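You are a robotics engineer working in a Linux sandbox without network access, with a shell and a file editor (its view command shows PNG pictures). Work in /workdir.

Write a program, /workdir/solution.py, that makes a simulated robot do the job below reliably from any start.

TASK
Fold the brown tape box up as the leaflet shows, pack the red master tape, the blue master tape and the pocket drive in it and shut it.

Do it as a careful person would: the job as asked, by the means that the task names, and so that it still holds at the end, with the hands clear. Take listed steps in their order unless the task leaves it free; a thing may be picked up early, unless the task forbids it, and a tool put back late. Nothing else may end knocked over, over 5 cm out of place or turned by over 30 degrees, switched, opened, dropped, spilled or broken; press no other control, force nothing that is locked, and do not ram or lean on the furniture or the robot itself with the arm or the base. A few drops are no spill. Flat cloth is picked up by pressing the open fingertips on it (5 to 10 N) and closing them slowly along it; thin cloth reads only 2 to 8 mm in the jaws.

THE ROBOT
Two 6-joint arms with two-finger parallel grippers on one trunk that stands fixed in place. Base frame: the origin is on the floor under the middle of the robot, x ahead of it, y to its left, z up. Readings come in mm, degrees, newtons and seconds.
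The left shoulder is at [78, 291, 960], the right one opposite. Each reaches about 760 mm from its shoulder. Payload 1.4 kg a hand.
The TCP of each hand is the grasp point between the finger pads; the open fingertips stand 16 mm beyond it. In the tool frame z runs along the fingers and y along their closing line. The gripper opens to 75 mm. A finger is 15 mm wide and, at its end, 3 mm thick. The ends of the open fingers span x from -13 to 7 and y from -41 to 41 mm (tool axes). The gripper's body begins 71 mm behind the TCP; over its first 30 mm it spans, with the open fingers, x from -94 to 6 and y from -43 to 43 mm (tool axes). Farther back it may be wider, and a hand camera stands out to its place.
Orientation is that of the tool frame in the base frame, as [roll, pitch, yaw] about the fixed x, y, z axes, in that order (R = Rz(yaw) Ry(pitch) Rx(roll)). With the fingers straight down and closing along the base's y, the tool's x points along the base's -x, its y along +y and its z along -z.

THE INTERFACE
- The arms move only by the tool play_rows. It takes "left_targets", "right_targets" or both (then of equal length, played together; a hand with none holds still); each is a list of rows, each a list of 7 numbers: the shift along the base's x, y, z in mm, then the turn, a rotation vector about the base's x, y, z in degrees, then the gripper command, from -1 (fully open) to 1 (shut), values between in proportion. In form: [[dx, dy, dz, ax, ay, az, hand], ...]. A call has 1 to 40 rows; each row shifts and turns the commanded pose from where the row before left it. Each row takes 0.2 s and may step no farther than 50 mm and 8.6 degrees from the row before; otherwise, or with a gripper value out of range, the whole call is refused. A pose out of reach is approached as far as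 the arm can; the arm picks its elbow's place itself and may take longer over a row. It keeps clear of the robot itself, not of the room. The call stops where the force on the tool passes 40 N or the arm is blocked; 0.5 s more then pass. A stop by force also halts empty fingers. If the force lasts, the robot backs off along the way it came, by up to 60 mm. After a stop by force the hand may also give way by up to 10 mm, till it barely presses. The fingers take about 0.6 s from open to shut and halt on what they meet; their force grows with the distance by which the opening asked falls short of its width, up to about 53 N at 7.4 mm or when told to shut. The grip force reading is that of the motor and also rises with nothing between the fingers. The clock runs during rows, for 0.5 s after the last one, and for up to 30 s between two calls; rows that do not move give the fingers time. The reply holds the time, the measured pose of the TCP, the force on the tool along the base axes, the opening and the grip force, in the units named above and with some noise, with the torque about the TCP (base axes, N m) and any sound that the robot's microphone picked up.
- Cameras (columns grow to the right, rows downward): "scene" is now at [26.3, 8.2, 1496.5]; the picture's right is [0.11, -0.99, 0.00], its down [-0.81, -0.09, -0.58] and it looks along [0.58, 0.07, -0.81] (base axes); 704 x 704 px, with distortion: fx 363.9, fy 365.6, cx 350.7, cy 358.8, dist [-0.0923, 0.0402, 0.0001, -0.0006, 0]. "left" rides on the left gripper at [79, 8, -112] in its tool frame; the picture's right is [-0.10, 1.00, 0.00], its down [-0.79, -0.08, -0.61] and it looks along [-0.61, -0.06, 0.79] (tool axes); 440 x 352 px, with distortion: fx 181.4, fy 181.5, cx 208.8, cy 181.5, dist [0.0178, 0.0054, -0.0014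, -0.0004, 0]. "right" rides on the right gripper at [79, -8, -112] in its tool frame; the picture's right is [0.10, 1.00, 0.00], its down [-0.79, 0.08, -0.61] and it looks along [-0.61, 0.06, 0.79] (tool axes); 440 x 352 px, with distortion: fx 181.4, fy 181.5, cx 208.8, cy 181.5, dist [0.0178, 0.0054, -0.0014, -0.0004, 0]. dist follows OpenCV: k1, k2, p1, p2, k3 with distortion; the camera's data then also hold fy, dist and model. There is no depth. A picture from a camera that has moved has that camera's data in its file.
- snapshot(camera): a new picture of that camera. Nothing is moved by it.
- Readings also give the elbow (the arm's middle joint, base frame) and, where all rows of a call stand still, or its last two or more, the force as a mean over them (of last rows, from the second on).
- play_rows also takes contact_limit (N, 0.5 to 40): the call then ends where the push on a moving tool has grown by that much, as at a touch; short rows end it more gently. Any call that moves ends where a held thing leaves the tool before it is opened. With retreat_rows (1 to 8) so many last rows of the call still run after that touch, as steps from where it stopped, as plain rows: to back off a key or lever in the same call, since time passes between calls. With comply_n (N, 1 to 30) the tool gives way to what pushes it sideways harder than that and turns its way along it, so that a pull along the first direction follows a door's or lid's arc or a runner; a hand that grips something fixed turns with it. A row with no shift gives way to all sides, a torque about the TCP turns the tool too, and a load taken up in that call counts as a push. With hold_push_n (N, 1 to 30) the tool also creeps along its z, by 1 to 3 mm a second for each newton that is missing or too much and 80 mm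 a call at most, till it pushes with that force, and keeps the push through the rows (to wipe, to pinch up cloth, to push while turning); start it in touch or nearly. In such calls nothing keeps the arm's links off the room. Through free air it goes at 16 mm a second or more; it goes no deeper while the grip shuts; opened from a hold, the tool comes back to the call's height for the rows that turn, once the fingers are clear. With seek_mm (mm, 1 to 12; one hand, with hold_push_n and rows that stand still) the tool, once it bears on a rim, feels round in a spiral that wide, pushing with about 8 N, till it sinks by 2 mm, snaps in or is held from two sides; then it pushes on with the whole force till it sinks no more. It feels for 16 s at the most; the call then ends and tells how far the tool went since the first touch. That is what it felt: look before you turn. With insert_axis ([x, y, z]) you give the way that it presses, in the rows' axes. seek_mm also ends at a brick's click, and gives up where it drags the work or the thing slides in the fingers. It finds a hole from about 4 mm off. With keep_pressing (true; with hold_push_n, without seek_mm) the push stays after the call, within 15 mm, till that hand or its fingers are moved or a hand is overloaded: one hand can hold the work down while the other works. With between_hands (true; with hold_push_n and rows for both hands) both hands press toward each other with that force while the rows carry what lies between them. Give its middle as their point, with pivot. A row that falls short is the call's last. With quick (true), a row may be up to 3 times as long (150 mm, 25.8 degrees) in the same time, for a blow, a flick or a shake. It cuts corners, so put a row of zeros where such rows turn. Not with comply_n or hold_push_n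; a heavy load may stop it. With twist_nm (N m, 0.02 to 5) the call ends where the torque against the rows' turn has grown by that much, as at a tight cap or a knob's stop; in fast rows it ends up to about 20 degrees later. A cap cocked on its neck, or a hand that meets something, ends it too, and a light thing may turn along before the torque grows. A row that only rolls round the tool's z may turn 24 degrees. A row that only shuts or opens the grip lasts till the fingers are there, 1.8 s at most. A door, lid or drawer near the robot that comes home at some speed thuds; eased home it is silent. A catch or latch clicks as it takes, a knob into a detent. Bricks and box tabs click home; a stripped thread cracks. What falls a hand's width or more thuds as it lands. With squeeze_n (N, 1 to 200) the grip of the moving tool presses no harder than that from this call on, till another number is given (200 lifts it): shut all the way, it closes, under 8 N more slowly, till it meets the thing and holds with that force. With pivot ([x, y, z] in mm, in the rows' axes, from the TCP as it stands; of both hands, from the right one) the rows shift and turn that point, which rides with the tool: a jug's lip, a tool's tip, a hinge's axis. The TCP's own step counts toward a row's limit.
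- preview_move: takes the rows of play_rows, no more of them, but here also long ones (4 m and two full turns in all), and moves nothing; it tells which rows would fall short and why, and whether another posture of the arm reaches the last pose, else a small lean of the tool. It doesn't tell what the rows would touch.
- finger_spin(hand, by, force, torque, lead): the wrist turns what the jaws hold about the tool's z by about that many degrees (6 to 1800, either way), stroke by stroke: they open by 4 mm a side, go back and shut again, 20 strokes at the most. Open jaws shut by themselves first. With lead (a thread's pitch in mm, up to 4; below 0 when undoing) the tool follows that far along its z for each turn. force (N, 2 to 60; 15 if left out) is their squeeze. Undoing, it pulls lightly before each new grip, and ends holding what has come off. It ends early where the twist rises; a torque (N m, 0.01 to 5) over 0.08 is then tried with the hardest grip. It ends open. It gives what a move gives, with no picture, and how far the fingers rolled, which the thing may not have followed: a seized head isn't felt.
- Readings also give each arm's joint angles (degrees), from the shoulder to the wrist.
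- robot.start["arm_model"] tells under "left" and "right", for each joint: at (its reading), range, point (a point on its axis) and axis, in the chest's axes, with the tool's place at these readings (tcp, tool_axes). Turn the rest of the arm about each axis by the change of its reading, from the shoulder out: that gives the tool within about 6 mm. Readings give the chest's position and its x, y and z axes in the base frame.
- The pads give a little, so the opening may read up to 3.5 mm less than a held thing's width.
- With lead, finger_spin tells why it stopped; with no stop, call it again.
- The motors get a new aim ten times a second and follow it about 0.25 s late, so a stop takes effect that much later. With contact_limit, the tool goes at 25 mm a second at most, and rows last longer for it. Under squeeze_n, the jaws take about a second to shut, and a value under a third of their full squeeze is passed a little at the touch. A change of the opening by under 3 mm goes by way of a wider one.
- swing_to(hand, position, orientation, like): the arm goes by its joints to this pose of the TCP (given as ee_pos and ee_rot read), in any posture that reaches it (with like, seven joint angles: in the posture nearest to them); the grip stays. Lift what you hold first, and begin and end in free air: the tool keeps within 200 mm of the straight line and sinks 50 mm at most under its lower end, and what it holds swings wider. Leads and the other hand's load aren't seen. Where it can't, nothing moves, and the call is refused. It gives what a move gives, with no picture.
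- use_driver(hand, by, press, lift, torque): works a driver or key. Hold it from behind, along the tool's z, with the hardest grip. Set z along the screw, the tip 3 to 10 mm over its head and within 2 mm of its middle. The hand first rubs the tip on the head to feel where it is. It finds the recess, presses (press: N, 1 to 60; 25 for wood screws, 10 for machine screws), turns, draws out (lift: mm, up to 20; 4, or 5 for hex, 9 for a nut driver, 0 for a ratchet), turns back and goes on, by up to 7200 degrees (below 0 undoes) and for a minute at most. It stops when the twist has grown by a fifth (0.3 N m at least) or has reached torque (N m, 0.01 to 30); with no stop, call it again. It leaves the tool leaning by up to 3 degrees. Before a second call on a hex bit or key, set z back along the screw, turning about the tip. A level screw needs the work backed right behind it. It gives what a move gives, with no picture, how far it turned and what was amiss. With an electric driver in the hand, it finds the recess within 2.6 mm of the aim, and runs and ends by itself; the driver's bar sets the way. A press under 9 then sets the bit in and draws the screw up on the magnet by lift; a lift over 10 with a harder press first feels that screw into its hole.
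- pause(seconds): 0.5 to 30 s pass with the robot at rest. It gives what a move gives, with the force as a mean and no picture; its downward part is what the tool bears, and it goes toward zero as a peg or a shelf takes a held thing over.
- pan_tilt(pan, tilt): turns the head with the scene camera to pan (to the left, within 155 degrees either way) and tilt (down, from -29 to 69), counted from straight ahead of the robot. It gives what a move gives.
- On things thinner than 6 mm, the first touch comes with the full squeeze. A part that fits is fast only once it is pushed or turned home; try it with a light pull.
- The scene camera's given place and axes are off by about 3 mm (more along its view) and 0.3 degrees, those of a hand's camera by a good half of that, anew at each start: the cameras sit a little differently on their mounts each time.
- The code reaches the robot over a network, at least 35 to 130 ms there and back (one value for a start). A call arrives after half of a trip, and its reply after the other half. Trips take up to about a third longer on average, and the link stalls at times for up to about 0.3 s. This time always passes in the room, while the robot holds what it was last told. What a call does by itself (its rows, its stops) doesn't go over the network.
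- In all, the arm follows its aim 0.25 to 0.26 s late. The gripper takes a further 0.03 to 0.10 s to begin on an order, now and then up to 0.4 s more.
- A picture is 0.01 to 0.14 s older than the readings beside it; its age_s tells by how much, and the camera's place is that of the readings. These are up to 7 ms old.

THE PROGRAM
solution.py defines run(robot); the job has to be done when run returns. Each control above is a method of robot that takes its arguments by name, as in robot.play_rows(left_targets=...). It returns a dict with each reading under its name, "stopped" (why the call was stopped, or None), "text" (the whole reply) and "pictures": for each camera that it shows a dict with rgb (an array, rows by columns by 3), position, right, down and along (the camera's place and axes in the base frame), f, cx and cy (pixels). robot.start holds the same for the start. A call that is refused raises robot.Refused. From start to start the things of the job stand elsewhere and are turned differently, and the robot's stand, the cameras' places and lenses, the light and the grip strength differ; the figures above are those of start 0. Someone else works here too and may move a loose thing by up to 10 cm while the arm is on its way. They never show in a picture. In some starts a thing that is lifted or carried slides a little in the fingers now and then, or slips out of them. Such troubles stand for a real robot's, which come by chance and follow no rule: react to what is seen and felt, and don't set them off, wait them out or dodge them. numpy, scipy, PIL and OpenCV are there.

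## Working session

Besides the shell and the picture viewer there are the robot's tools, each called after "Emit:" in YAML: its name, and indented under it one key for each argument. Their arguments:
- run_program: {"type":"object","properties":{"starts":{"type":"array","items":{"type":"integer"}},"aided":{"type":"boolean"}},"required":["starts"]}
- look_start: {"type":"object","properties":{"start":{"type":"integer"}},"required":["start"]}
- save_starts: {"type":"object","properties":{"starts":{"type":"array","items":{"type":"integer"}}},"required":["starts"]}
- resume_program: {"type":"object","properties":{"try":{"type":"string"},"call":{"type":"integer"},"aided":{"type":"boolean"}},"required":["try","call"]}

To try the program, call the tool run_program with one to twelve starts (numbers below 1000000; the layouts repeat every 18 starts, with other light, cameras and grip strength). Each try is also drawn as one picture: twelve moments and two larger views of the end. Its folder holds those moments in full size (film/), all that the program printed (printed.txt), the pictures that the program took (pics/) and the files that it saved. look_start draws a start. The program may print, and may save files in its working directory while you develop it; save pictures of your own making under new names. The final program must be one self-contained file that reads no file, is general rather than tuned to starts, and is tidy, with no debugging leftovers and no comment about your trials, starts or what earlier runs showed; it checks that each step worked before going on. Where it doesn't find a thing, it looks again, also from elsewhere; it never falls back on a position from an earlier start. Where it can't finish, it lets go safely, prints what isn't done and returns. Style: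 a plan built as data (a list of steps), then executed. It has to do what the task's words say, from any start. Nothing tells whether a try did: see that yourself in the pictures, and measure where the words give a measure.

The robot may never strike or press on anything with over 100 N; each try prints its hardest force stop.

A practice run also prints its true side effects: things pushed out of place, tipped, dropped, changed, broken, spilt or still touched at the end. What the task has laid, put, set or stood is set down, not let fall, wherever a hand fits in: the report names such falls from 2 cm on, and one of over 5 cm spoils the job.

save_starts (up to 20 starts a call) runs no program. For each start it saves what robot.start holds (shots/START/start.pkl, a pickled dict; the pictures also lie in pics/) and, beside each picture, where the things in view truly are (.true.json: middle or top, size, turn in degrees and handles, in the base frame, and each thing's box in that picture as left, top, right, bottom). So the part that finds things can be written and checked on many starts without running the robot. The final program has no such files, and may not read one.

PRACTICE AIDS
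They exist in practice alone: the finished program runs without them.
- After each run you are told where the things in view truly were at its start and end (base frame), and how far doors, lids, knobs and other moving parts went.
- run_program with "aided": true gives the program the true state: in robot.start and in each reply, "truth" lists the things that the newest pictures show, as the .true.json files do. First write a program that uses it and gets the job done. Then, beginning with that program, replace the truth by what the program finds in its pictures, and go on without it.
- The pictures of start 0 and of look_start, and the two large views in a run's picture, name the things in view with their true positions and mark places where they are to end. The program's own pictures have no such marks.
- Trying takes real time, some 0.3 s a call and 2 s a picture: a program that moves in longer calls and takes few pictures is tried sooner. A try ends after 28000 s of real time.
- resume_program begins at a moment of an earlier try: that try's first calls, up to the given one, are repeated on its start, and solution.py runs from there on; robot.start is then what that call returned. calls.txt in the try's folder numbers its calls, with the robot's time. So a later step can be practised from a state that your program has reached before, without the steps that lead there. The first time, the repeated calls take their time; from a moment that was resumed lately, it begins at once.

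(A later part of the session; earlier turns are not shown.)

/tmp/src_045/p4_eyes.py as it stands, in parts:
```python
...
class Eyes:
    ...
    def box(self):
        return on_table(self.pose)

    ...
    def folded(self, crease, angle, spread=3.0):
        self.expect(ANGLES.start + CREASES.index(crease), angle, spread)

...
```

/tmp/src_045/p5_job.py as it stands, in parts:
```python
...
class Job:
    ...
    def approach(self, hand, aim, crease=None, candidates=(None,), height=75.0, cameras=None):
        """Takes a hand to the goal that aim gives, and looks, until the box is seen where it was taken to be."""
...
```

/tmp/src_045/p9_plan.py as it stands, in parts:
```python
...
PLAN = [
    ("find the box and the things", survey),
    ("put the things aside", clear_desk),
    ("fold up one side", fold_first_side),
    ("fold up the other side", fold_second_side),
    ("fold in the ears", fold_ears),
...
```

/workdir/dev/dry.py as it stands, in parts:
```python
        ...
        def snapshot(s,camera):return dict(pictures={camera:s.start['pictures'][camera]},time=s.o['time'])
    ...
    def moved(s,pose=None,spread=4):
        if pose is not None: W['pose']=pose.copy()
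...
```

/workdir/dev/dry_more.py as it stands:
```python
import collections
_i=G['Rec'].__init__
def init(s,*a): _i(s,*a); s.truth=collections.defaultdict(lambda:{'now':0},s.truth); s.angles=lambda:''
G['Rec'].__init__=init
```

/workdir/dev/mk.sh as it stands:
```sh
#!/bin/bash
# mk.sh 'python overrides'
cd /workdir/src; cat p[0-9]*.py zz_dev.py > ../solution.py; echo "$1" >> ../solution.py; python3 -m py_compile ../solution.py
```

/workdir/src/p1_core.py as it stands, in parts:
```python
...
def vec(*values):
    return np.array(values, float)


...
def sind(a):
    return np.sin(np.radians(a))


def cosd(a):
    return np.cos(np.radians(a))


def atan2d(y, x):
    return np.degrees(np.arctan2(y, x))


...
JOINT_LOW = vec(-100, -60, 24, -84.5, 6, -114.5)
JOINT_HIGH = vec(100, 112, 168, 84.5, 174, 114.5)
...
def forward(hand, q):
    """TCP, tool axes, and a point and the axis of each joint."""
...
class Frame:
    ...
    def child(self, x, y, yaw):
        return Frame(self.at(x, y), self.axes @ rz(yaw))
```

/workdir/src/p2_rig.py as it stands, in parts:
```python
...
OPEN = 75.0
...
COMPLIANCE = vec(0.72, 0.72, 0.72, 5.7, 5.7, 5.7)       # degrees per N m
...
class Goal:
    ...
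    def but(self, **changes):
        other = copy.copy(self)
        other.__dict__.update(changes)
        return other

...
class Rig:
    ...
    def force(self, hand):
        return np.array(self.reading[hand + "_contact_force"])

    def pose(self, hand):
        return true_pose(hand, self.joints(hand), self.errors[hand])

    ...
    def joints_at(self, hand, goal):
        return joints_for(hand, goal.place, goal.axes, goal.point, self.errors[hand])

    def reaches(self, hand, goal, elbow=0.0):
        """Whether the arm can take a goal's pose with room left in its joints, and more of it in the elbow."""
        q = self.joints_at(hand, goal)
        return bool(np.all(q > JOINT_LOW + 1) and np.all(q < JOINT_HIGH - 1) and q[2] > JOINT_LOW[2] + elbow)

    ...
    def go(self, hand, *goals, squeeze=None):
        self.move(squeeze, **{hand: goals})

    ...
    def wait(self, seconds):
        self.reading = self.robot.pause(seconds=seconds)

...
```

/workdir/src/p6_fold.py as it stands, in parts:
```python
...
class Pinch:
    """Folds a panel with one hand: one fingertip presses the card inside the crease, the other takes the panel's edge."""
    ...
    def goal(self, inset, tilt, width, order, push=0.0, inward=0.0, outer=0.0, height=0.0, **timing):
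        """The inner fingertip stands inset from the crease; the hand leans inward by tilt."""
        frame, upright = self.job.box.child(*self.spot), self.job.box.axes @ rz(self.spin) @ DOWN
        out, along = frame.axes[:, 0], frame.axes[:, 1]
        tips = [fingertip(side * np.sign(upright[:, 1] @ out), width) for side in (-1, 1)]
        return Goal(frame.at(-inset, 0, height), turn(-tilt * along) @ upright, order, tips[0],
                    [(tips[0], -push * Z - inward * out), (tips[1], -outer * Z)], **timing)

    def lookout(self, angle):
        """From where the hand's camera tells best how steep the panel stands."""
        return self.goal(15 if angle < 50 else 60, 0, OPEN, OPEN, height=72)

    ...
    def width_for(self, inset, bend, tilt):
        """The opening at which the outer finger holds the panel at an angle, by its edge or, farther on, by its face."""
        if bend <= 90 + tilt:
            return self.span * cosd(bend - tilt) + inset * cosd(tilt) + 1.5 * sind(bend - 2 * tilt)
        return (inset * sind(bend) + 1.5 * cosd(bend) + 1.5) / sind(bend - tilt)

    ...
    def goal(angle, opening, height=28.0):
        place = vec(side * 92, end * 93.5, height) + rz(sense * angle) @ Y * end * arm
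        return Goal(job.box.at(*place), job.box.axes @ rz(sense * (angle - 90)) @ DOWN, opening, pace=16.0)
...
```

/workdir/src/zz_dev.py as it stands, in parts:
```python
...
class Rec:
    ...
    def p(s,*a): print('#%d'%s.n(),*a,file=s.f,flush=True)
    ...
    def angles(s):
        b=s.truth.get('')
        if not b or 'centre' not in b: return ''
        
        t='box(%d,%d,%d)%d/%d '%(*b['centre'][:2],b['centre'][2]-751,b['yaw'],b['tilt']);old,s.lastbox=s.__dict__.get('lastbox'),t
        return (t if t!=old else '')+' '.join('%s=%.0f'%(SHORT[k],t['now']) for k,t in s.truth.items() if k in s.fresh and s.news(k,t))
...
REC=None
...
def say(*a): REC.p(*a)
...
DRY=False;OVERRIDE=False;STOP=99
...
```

```bash
cd /workdir; for d in runs/047_*; do echo "--- $d"; grep -v look $d/log.txt | cut -c1-150; done
```

```text
--- runs/047_start22
#0 ===== find the box and the things t=0 box(394,42,1)13/0 
#3 desk 257.5
#16 ===== exp t=25 
#16 -- far side
#29 STOP stopped in row 8 (left hand): the arm was blocked (hand on something outside); the commanded pose is box(396,38,0)13/0 
#32 -- near side
#41    seat want [51.  2.] is [40. -0.] F [10.  1.] box(398,37,0)11/0 
#42    30 want [45. 16.] is [27. 12.] F [ 6. -4.] box(406,34,0)7/0 nS=14
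#43    90 want [ 2. 41.] is [13. 38.] F [11.  2.] nS=49
#49    end want [-32.  25.] is [14. 31.] F [10.  7.] box(409,34,0)5/0 nS=41
#50    off want [22. 72.] is [22. 71.] F [-1. -1.] nS=23
#54 -- far wing
#60 TROUBLE the box is not where it was box(409,35,0)5/0 
#65 -- far side
#74    seat want [51.  2.] is [44.  2.] F [12.  2.] 
#75    30 want [45. 16.] is [31. 11.] F [ 9. -2.] box(400,32,0)10/0 fS=8
#76    off want [58. 72.] is [58. 72.] F [-3. -0.] fS=1
#78    seat want [51.  2.] is [31.  2.] F [11.  3.] 
#79    30 want [45. 17.] is [-28.  12.] F [-2. -0.] 
#80    off want [58. 72.] is [58. 72.] F [-5. -2.] 
#82    seat want [52.  2.] is [32.  2.] F [11.  3.] box(400,32,0)11/0 
#83    30 want [45. 16.] is [-33.  11.] F [2. 0.] 
#84    off want [58. 72.] is [59. 74.] F [-4. -2.] 
#88 -- near side
#97    seat want [47.  2.] is [45. -1.] F [13. -1.] box(399,32,0)11/0 
#98    30 want [32. 27.] is [25. 26.] F [ 6. -0.] nS=54
#99    90 want [ 1. 41.] is [-1. 37.] F [ 8. -3.] nS=89
#105    end want [-32.  25.] is [-25.  26.] F [4. 6.] box(400,32,0)10/0 nS=136 nFE=-4 nBE=-4
#106    off want [22. 72.] is [22. 72.] F [-0. -1.] nS=81 nFE=-1 nBE=-1
#110 -- far wing
#119    seat want [43.  2.] is [10.  2.] F [9. 5.] box(424,33,1)21/0 
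#120    30 want [38. 12.] is [-49.  14.] F [ 2. -1.] box(434,32,1)24/0 
#121    off want [49. 72.] is [50. 72.] F [2. 0.] 
#123    seat want [43.  2.] is [5. 3.] F [9. 4.] 
#124    30 want [38. 12.] is [-50.  13.] F [-1.  0.] box(440,32,1)26/0 
#125    off want [49. 72.] is [51. 73.] F [-3. -1.] box(440,32,0)26/0 
#127    seat want [43.  2.] is [0. 3.] F [8. 5.] box(440,33,1)26/0 
#128    30 want [38. 12.] is [-51.  14.] F [-0.  0.] box(447,33,1)29/0 
#129    off want [49. 72.] is [49. 71.] F [-3. -0.] 
#133 -- near wing
#139 TROUBLE the box is not where it was box(447,34,1)29/0 
#144 -- far side
#156 STOP stopped in row 17 (right hand): the force on the tool passed its limit at 40 N (the readings are fro box(453,26,0)29/0 
#159 -- near side
#168    seat want [8. 2.] is [-18.   6.] F [9. 5.] box(454,18,0)21/0 
#169    30 want [-11.  40.] is [-36.  42.] F [2. 1.] box(460,20,0)17/0 nS=111
#170    90 want [ 1. 41.] is [-28.  44.] F [-1. -1.] nS=103
#176    end want [-32.  25.] is [-39.  22.] F [4. 4.] nS=131
#177    off want [22. 72.] is [22. 73.] F [ 0. -2.] nS=81
#181 -- far wing
#190    seat want [43.  2.] is [2. 4.] F [7. 4.] box(506,26,1)34/0 
#191    30 want [38. 12.] is [-48.  13.] F [-1. -0.] box(513,29,1)36/0 
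#192    off want [50. 72.] is [51. 72.] F [-3. -1.] 
#194    seat want [43.  2.] is [-1.  4.] F [8. 6.] box(518,32,1)37/0 
#195    30 want [38. 12.] is [-46.  14.] F [ 1. -0.] box(527,35,1)38/0 
#196    off want [50. 72.] is [51. 73.] F [-2. -1.] box(527,35,0)38/0 
#198    seat want [43.  2.] is [-11.   5.] F [6. 5.] box(542,43,0)45/0 
#199    30 want [38. 12.] is [-47.  14.] F [ 1. -1.] box(549,48,1)47/0 
#200    off want [50. 72.] is [49. 70.] F [-4.  0.] 
#204 -- near wing
#216 STOP row 5 (row 5: the arm would meet the robot's body; short by 12.0 mm and 0.0 degrees) box(554,35,1)48/0 
#219 -- flap
#229 STOP stopped in row 7 (right hand): the force on the tool passed its limit at 40 N (the readings are from box(554,34,1)48/0 
#232 END 
#232 wall 740 sim 720.6
--- runs/047_start4
#0 ===== find the box and the things t=0 box(394,42,1)13/0 
#3 desk 257.5
#16 ===== exp t=25 
#16 -- far side
#25    seat want [52.  2.] is [46.  3.] F [9. 1.] box(394,42,0)13/0 
#26    30 want [45. 16.] is [-24.  11.] F [ 1. -0.] box(390,40,0)15/0 
#27    off want [58. 72.] is [58. 71.] F [-4.  0.] 
#29    seat want [51.  2.] is [41.  3.] F [7. 2.] 
#30    30 want [45. 16.] is [-22.  12.] F [ 0. -1.] box(387,39,0)16/0 
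#31    off want [58. 72.] is [60. 74.] F [-3. -0.] 
#33    seat want [51.  2.] is [37.  3.] F [7. 3.] box(387,39,0)17/0 
#34    30 want [45. 16.] is [-19.  12.] F [1. 0.] box(386,39,0)17/0 
#35    off want [58. 72.] is [59. 73.] F [-4.  0.] 
#39 -- near side
#48    seat want [51.  2.] is [44. -2.] F [ 8. -1.] 
#49    30 want [45. 16.] is [35. 11.] F [ 6. -4.] box(390,37,0)14/0 nS=15
#50    90 want [ 2. 41.] is [12. 41.] F [7. 4.] nS=63
#56    end want [-32.  25.] is [-34.  28.] F [3. 9.] nS=138 nFE=-6 nBE=-6
#57    off want [22. 72.] is [23. 72.] F [-0. -0.] nS=82 nFE=-1 nBE=-1
#61 -- far wing
#67 TROUBLE the box is not where it was box(390,37,1)14/0 
#72 -- far side
#81    seat want [51.  2.] is [47.  3.] F [11.  2.] box(390,37,0)14/0 
#82    30 want [45. 16.] is [-24.  12.] F [ 0. -1.] box(385,35,0)17/0 
#83    off want [57. 72.] is [57. 74.] F [-2. -1.] 
#85    seat want [51.  2.] is [40.  4.] F [8. 2.] 
#86    30 want [45. 16.] is [-22.  14.] F [0. 0.] box(383,34,0)18/0 
#87    off want [57. 72.] is [57. 73.] F [-5.  0.] 
#89    seat want [51.  2.] is [36.  3.] F [8. 2.] 
#90    30 want [45. 16.] is [-22.  13.] F [ 2. -0.] box(382,34,0)19/0 
#91    off want [57. 72.] is [60. 74.] F [-3. -0.] 
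#95 -- near side
#104    seat want [7. 2.] is [-2.  6.] F [8. 6.] box(380,33,0)19/0 
#105    30 want [-11.  39.] is [-26.  37.] F [5. 0.] box(382,32,0)18/0 nS=127
#106    90 want [ 1. 41.] is [-22.  47.] F [1. 2.] nS=119
#112    end want [-32.  25.] is [-39.  34.] F [3. 8.] box(382,32,0)17/0 nS=141 nFE=-14 nBE=-14
#113    off want [22. 72.] is [21. 73.] F [-1. -2.] nS=84 nFE=-0 nBE=-0
#117 -- far wing
#126    seat want [43.  2.] is [36.  3.] F [9. 2.] box(382,32,1)18/0 
#127    30 want [38. 12.] is [-43.  15.] F [ 1. -2.] box(398,31,1)24/0 
#128    off want [50. 72.] is [48. 72.] F [-3. -0.] 
#130    seat want [43.  2.] is [23.  4.] F [8. 3.] 
#131    30 want [38. 12.] is [-42.  15.] F [ 1. -0.] box(401,32,1)25/0 
#132    off want [50. 72.] is [49. 73.] F [-1. -1.] 
#134    seat want [43.  2.] is [21.  4.] F [8. 3.] 
#135    30 want [38. 12.] is [-43.  15.] F [ 0. -1.] 
#136    off want [50. 72.] is [49. 72.] F [-2. -0.] 
#140 -- near wing
#143 STOP row 7 (row 7: the arm would meet the robot's body; short by 4.0 mm and 1.0 degrees) box(401,34,1)25/0 
#146 -- flap
#149 STOP row 7 (row 7: the arm would meet the robot's body; short by 6.0 mm and 1.0 degrees) 
#152 END 
#152 wall 515 sim 481.4
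--- runs/047_start40
#0 ===== find the box and the things t=0 box(394,42,1)13/0 
#3 desk 252.5
#16 item s red tape 0.44 [ 415. -275.  170.] [-1.1 -2.7  0. ]
#16 ===== exp t=25 
#16 -- far side
#25    seat want [52.  2.] is [48.  4.] F [8. 3.] box(394,42,0)13/0 
#26    30 want [45. 16.] is [-16.  15.] F [ 0. -0.] box(393,41,0)13/0 
#27    off want [58. 72.] is [57. 72.] F [-3. -0.] 
#29    seat want [52.  2.] is [47.  5.] F [7. 3.] 
#30    30 want [45. 16.] is [-15.  14.] F [2. 0.] 
#31    off want [58. 72.] is [56. 72.] F [-4.  0.] 
#33    seat want [52.  2.] is [47.  5.] F [10.  2.] 
#34    30 want [45. 16.] is [-18.  13.] F [-0. -1.] box(392,41,0)14/0 
#35    off want [58. 72.] is [56. 72.] F [ 2. -0.] 
#39 -- near side
#48    seat want [51.  2.] is [44.  0.] F [7. 0.] 
#49    30 want [45. 16.] is [41. 13.] F [ 6. -4.] box(392,41,0)13/0 nS=15
#50    90 want [ 1. 41.] is [ 3. 45.] F [6. 0.] box(393,41,0)13/0 nS=81
#56    end want [-32.  25.] is [-31.  30.] F [3. 8.] nS=138 nFE=-7 nBE=-7
#57    off want [22. 72.] is [23. 72.] F [ 1. -2.] nS=82 nFE=-1 nBE=-1
#61 -- far wing
#70    seat want [43.  2.] is [40.  5.] F [7. 3.] box(395,40,1)14/0 
#71    30 want [38. 12.] is [-34.  15.] F [ 1. -1.] box(414,39,1)22/0 
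#72    off want [50. 72.] is [49. 71.] F [-3. -0.] box(414,39,0)22/0 
#74    seat want [43.  2.] is [22.  5.] F [5. 5.] box(415,39,1)22/0 
#75    30 want [38. 12.] is [-34.  14.] F [1. 0.] box(420,40,0)23/0 
#76    off want [50. 72.] is [48. 74.] F [-2. -0.] box(420,40,1)23/0 
#78    seat want [43.  2.] is [18.  6.] F [4. 5.] box(420,40,1)24/0 
#79    30 want [38. 12.] is [-34.  16.] F [ 2. -1.] box(421,40,0)24/0 
#80    off want [50. 72.] is [48. 72.] F [-2.  1.] 
#84 -- near wing
#87 STOP row 13 (row 13: the arm would meet the robot's body; short by 12.0 mm and 3.0 degrees) box(421,40,1)24/0 
#90 -- flap
#100 STOP stopped in row 10 (right hand): the force on the tool passed its limit at 40 N (the readings are fro box(422,37,1)24/0 
#103 END 
#103 wall 308 sim 311.1
```

```bash
cd /workdir; cp /tmp/exp.py dev/exp_sweep.py; cat > /tmp/exp.py <<'E'
OVERRIDE=2
def stroke2(self,angle,final,S,P0,P1,inward,top):
    rig,hand=self.rig,self.hand
    edge=self.span*cosd(angle)
    inset=min(60.0,OPEN-5-edge-7*np.clip((angle-15)/30,0,1))
    def fits(tilt):
        g=self.goal(inset,tilt,50,50,P1,inward);q=rig.joints_at(hand,g)
        tcp,R,at,axes=forward(hand,q);o=q+COMPLIANCE*(np.cross(axes,tcp+R@g.point-at)@g.force)/1000
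        return rig.reaches(hand,g,10) and np.all(o<JOINT_HIGH+2) and np.all(o>JOINT_LOW-2) and forward(hand,o)[0][0]>235
    tilt=next((t for t in np.arange(top if angle<50 else 35,25,-3.) if fits(t)),26)
    order=max(6,self.width_for(inset,final,tilt))
    seat=self.goal(inset,-3,OPEN,OPEN)
    rig.go(hand,seat.but(place=seat.place+72*Z),seat.but(place=seat.place+9*Z,pace=16.0),seat.but(pace=5.0),self.goal(inset,-3,OPEN,OPEN,13,outer=4.0*(angle<8),rows=3),squeeze=200)
    b0=vec(*REC.truth['']['centre']) if not DRY else vec(0,0,0)
    way=[]
    if angle<50:
        shut=self.goal(inset,-3,inset+edge,order,13,1,3.0*(angle<8))
        rig.goal[hand]=rig.goal[hand].but(opening=order)
        rig.go(hand,shut.but(rows=3),shut.but(rows=1),squeeze=11)
    w0=rig.width(hand)
    for lean in np.linspace(-3,tilt,2+int(tilt/8)):
        bend=lean+np.degrees(np.arcsin(min(0.96,sind(angle)+inset/self.span*sind(lean))))
        if angle>=50: bend=np.interp(lean,(-3,tilt),(angle,75+tilt))
        width=min(OPEN,self.width_for(inset,bend,lean))
        way.append(self.goal(inset,lean,width,order if angle<50 else width-1,np.interp(lean,(10,40),(P0,P1)),inward,pace=9.0))
    if angle>=50: way+=[self.goal(inset,tilt,order,order,P1,inward,rows=5)]
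    rig.go(hand,way[0].but(rows=2),*way[1:],way[-1].but(rows=8 if angle<50 else 20),squeeze=S if angle<50 else 30)
    fr=self.job.box.child(*self.spot);R=rig.pose(hand)[1];w=rig.width(hand)
    th=REC.truth[self.crease]['now'];t=atan2d(R[:,2]@fr.axes[:,0],-R[2,2])
    d=(vec(*REC.truth['']['centre'])-b0)@fr.axes[:,0] if not DRY else 0
    say('  %.0f>%.0f (%.0f) tilt %.0f/%.0f w %.0f>%.0f/%.0f inset %.0f>%.0f drift %.0f'%(angle,th,bend,t,tilt,w0,w,order,inset,(w-self.span*cosd(th-t))/cosd(t),d),'F',(fr.axes.T@rig.force(hand))[::2].round(),'g%.0f'%rig.reading['left_grasp_force'])
    rig.goal[hand]=self.goal(inset,tilt,w,w,P1*.8)
    rig.go(hand,self.goal(inset,tilt/2,OPEN,OPEN,P1/2,rows=4,pace=16.0),self.goal(inset,0,OPEN,OPEN,rows=2,pace=16.0),self.goal(inset,-3,OPEN,OPEN,height=9),self.goal(inset,-3,OPEN,OPEN,height=72),squeeze=200)
def exp(job):
    par={4:(9,18,10,2,53),22:(12,18,10,0,53),40:(9,14,14,2,44)}.get(START,(9,18,10,2,53));say(par)
    E=job.eyes
    def true():
        b=REC.truth[''];return vec(*b['centre'][:2],b['yaw'])
    for crease,final in (("near wing",158),("far wing",158),("flap",162),("near side",148),("far side",148)):
        say('--',crease);p=Pinch(job,crease);p.crease=crease
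        job.approach('left',lambda:p.lookout(0),cameras=('scene','left'));off=E.pose-true() if not DRY else 0
        for i in range(1 if DRY else 8):
            a=max(0,REC.truth[crease]['now'])
            if a>76: break
            try: stroke2(p,a,final,*par)
            except Stopped as e: say('  STOP',str(e)[20:80])
            job.rig.wait(.5);REC.snapshot(camera='scene')
            if not DRY: E.state[:3]=true()+off
        E.folded(crease,REC.truth[crease]['now']);E.moved();say(REC.angles())
PLAN[1:]=[('exp',exp)]
E
dev/mk.sh "$(cat /tmp/exp.py)"; python3 dev/dry.py 4; cat /tmp/dry/log.txt | cut -c1-120
```

```text
4  107 {}
#0 ===== find the box and the things t=0 
#1 desk 250
#4 ===== exp t=17 
#4 (9, 18, 10, 2, 53)
#4 -- near wing
#8   0>0 (82) tilt 42/53 w 10>10/10 inset 26>-30 drift 0 F [-1.  0.] g0
#11 
#11 -- far wing
#15   0>0 (82) tilt 39/53 w 10>10/10 inset 26>-30 drift 0 F [1. 0.] g0
#18 
#18 -- flap
#22   0>0 (90) tilt 45/53 w 10>10/10 inset 30>-26 drift 0 F [1. 0.] g0
#25 
#25 -- near side
#29   0>0 (47) tilt 30/35 w 11>11/11 inset 18>-39 drift 0 F [-1.  0.] g0
#32 
#32 -- far side
#36   0>0 (70) tilt 43/53 w 10>10/10 inset 18>-38 drift 0 F [1. 0.] g0
#39 
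#39 END 
#39 wall 0 sim 107.30000000000001
```

```bash
cd /workdir; ls; ls src dev; wc -l src/*; cat /tmp/exp.py
```

```text
__pycache__
dev
pics
runs
shots
solution.py
src
start0
tab.py
dev:
ba.py
cam.py
common.py
core.py
d1.py
dry.py
dry_more.py
e1.py
e10.py
e11.py
e12.py
e2.py
e3.py
e4.py
e5.py
e6.py
e7.py
e8.py
e9.py
exp_sweep.py
f1.py
f2.py
f3.py
f4.py
fitk.py
flatfit.py
hv.py
kin.py
lag.py
last.sh
lib.py
lib0.py
lib1.py
mk.sh
model.py
mont.py
old_skills.py
rig0.py
t.py

src:
p1_core.py
p2_rig.py
p3_box.py
p4_eyes.py
p5_job.py
p6_fold.py
p7_items.py
p8_lid.py
p9_plan.py
zz_dev.py
  192 src/p1_core.py
  214 src/p2_rig.py
   72 src/p3_box.py
  388 src/p4_eyes.py
  157 src/p5_job.py
  261 src/p6_fold.py
  122 src/p7_items.py
   45 src/p8_lid.py
   50 src/p9_plan.py
   69 src/zz_dev.py
 1570 total
OVERRIDE=2
def stroke2(self,angle,final,S,P0,P1,inward,top):
    rig,hand=self.rig,self.hand
    edge=self.span*cosd(angle)
    inset=min(60.0,OPEN-5-edge-7*np.clip((angle-15)/30,0,1))
    def fits(tilt):
        g=self.goal(inset,tilt,50,50,P1,inward);q=rig.joints_at(hand,g)
        tcp,R,at,axes=forward(hand,q);o=q+COMPLIANCE*(np.cross(axes,tcp+R@g.point-at)@g.force)/1000
        return rig.reaches(hand,g,10) and np.all(o<JOINT_HIGH+2) and np.all(o>JOINT_LOW-2) and forward(hand,o)[0][0]>235
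    tilt=next((t for t in np.arange(top if angle<50 else 35,25,-3.) if fits(t)),26)
    order=max(6,self.width_for(inset,final,tilt))
    seat=self.goal(inset,-3,OPEN,OPEN)
    rig.go(hand,seat.but(place=seat.place+72*Z),seat.but(place=seat.place+9*Z,pace=16.0),seat.but(pace=5.0),self.goal(inset,-3,OPEN,OPEN,13,outer=4.0*(angle<8),rows=3),squeeze=200)
    b0=vec(*REC.truth['']['centre']) if not DRY else vec(0,0,0)
    way=[]
    if angle<50:
        shut=self.goal(inset,-3,inset+edge,order,13,1,3.0*(angle<8))
        rig.goal[hand]=rig.goal[hand].but(opening=order)
        rig.go(hand,shut.but(rows=3),shut.but(rows=1),squeeze=11)
    w0=rig.width(hand)
    for lean in np.linspace(-3,tilt,2+int(tilt/8)):
        bend=lean+np.degrees(np.arcsin(min(0.96,sind(angle)+inset/self.span*sind(lean))))
        if angle>=50: bend=np.interp(lean,(-3,tilt),(angle,75+tilt))
        width=min(OPEN,self.width_for(inset,bend,lean))
        way.append(self.goal(inset,lean,width,order if angle<50 else width-1,np.interp(lean,(10,40),(P0,P1)),inward,pace=9.0))
    if angle>=50: way+=[self.goal(inset,tilt,order,order,P1,inward,rows=5)]
    rig.go(hand,way[0].but(rows=2),*way[1:],way[-1].but(rows=8 if angle<50 else 20),squeeze=S if angle<50 else 30)
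    fr=self.job.box.child(*self.spot);R=rig.pose(hand)[1];w=rig.width(hand)
    th=REC.truth[self.crease]['now'];t=atan2d(R[:,2]@fr.axes[:,0],-R[2,2])
    d=(vec(*REC.truth['']['centre'])-b0)@fr.axes[:,0] if not DRY else 0
    say('  %.0f>%.0f (%.0f) tilt %.0f/%.0f w %.0f>%.0f/%.0f inset %.0f>%.0f drift %.0f'%(angle,th,bend,t,tilt,w0,w,order,inset,(w-self.span*cosd(th-t))/cosd(t),d),'F',(fr.axes.T@rig.force(hand))[::2].round(),'g%.0f'%rig.reading['left_grasp_force'])
    rig.goal[hand]=self.goal(inset,tilt,w,w,P1*.8)
    rig.go(hand,self.goal(inset,tilt/2,OPEN,OPEN,P1/2,rows=4,pace=16.0),self.goal(inset,0,OPEN,OPEN,rows=2,pace=16.0),self.goal(inset,-3,OPEN,OPEN,height=9),self.goal(inset,-3,OPEN,OPEN,height=72),squeeze=200)
def exp(job):
    par={4:(9,18,10,2,53),22:(12,18,10,0,53),40:(9,14,14,2,44)}.get(START,(9,18,10,2,53));say(par)
    E=job.eyes
    def true():
        b=REC.truth[''];return vec(*b['centre'][:2],b['yaw'])
    for crease,final in (("near wing",158),("far wing",158),("flap",162),("near side",148),("far side",148)):
        say('--',crease);p=Pinch(job,crease);p.crease=crease
        job.approach('left',lambda:p.lookout(0),cameras=('scene','left'));off=E.pose-true() if not DRY else 0
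        for i in range(1 if DRY else 8):
            a=max(0,REC.truth[crease]['now'])
            if a>76: break
            try: stroke2(p,a,final,*par)
            except Stopped as e: say('  STOP',str(e)[20:80])
            job.rig.wait(.5);REC.snapshot(camera='scene')
            if not DRY: E.state[:3]=true()+off
        E.folded(crease,REC.truth[crease]['now']);E.moved();say(REC.angles())
PLAN[1:]=[('exp',exp)]
```

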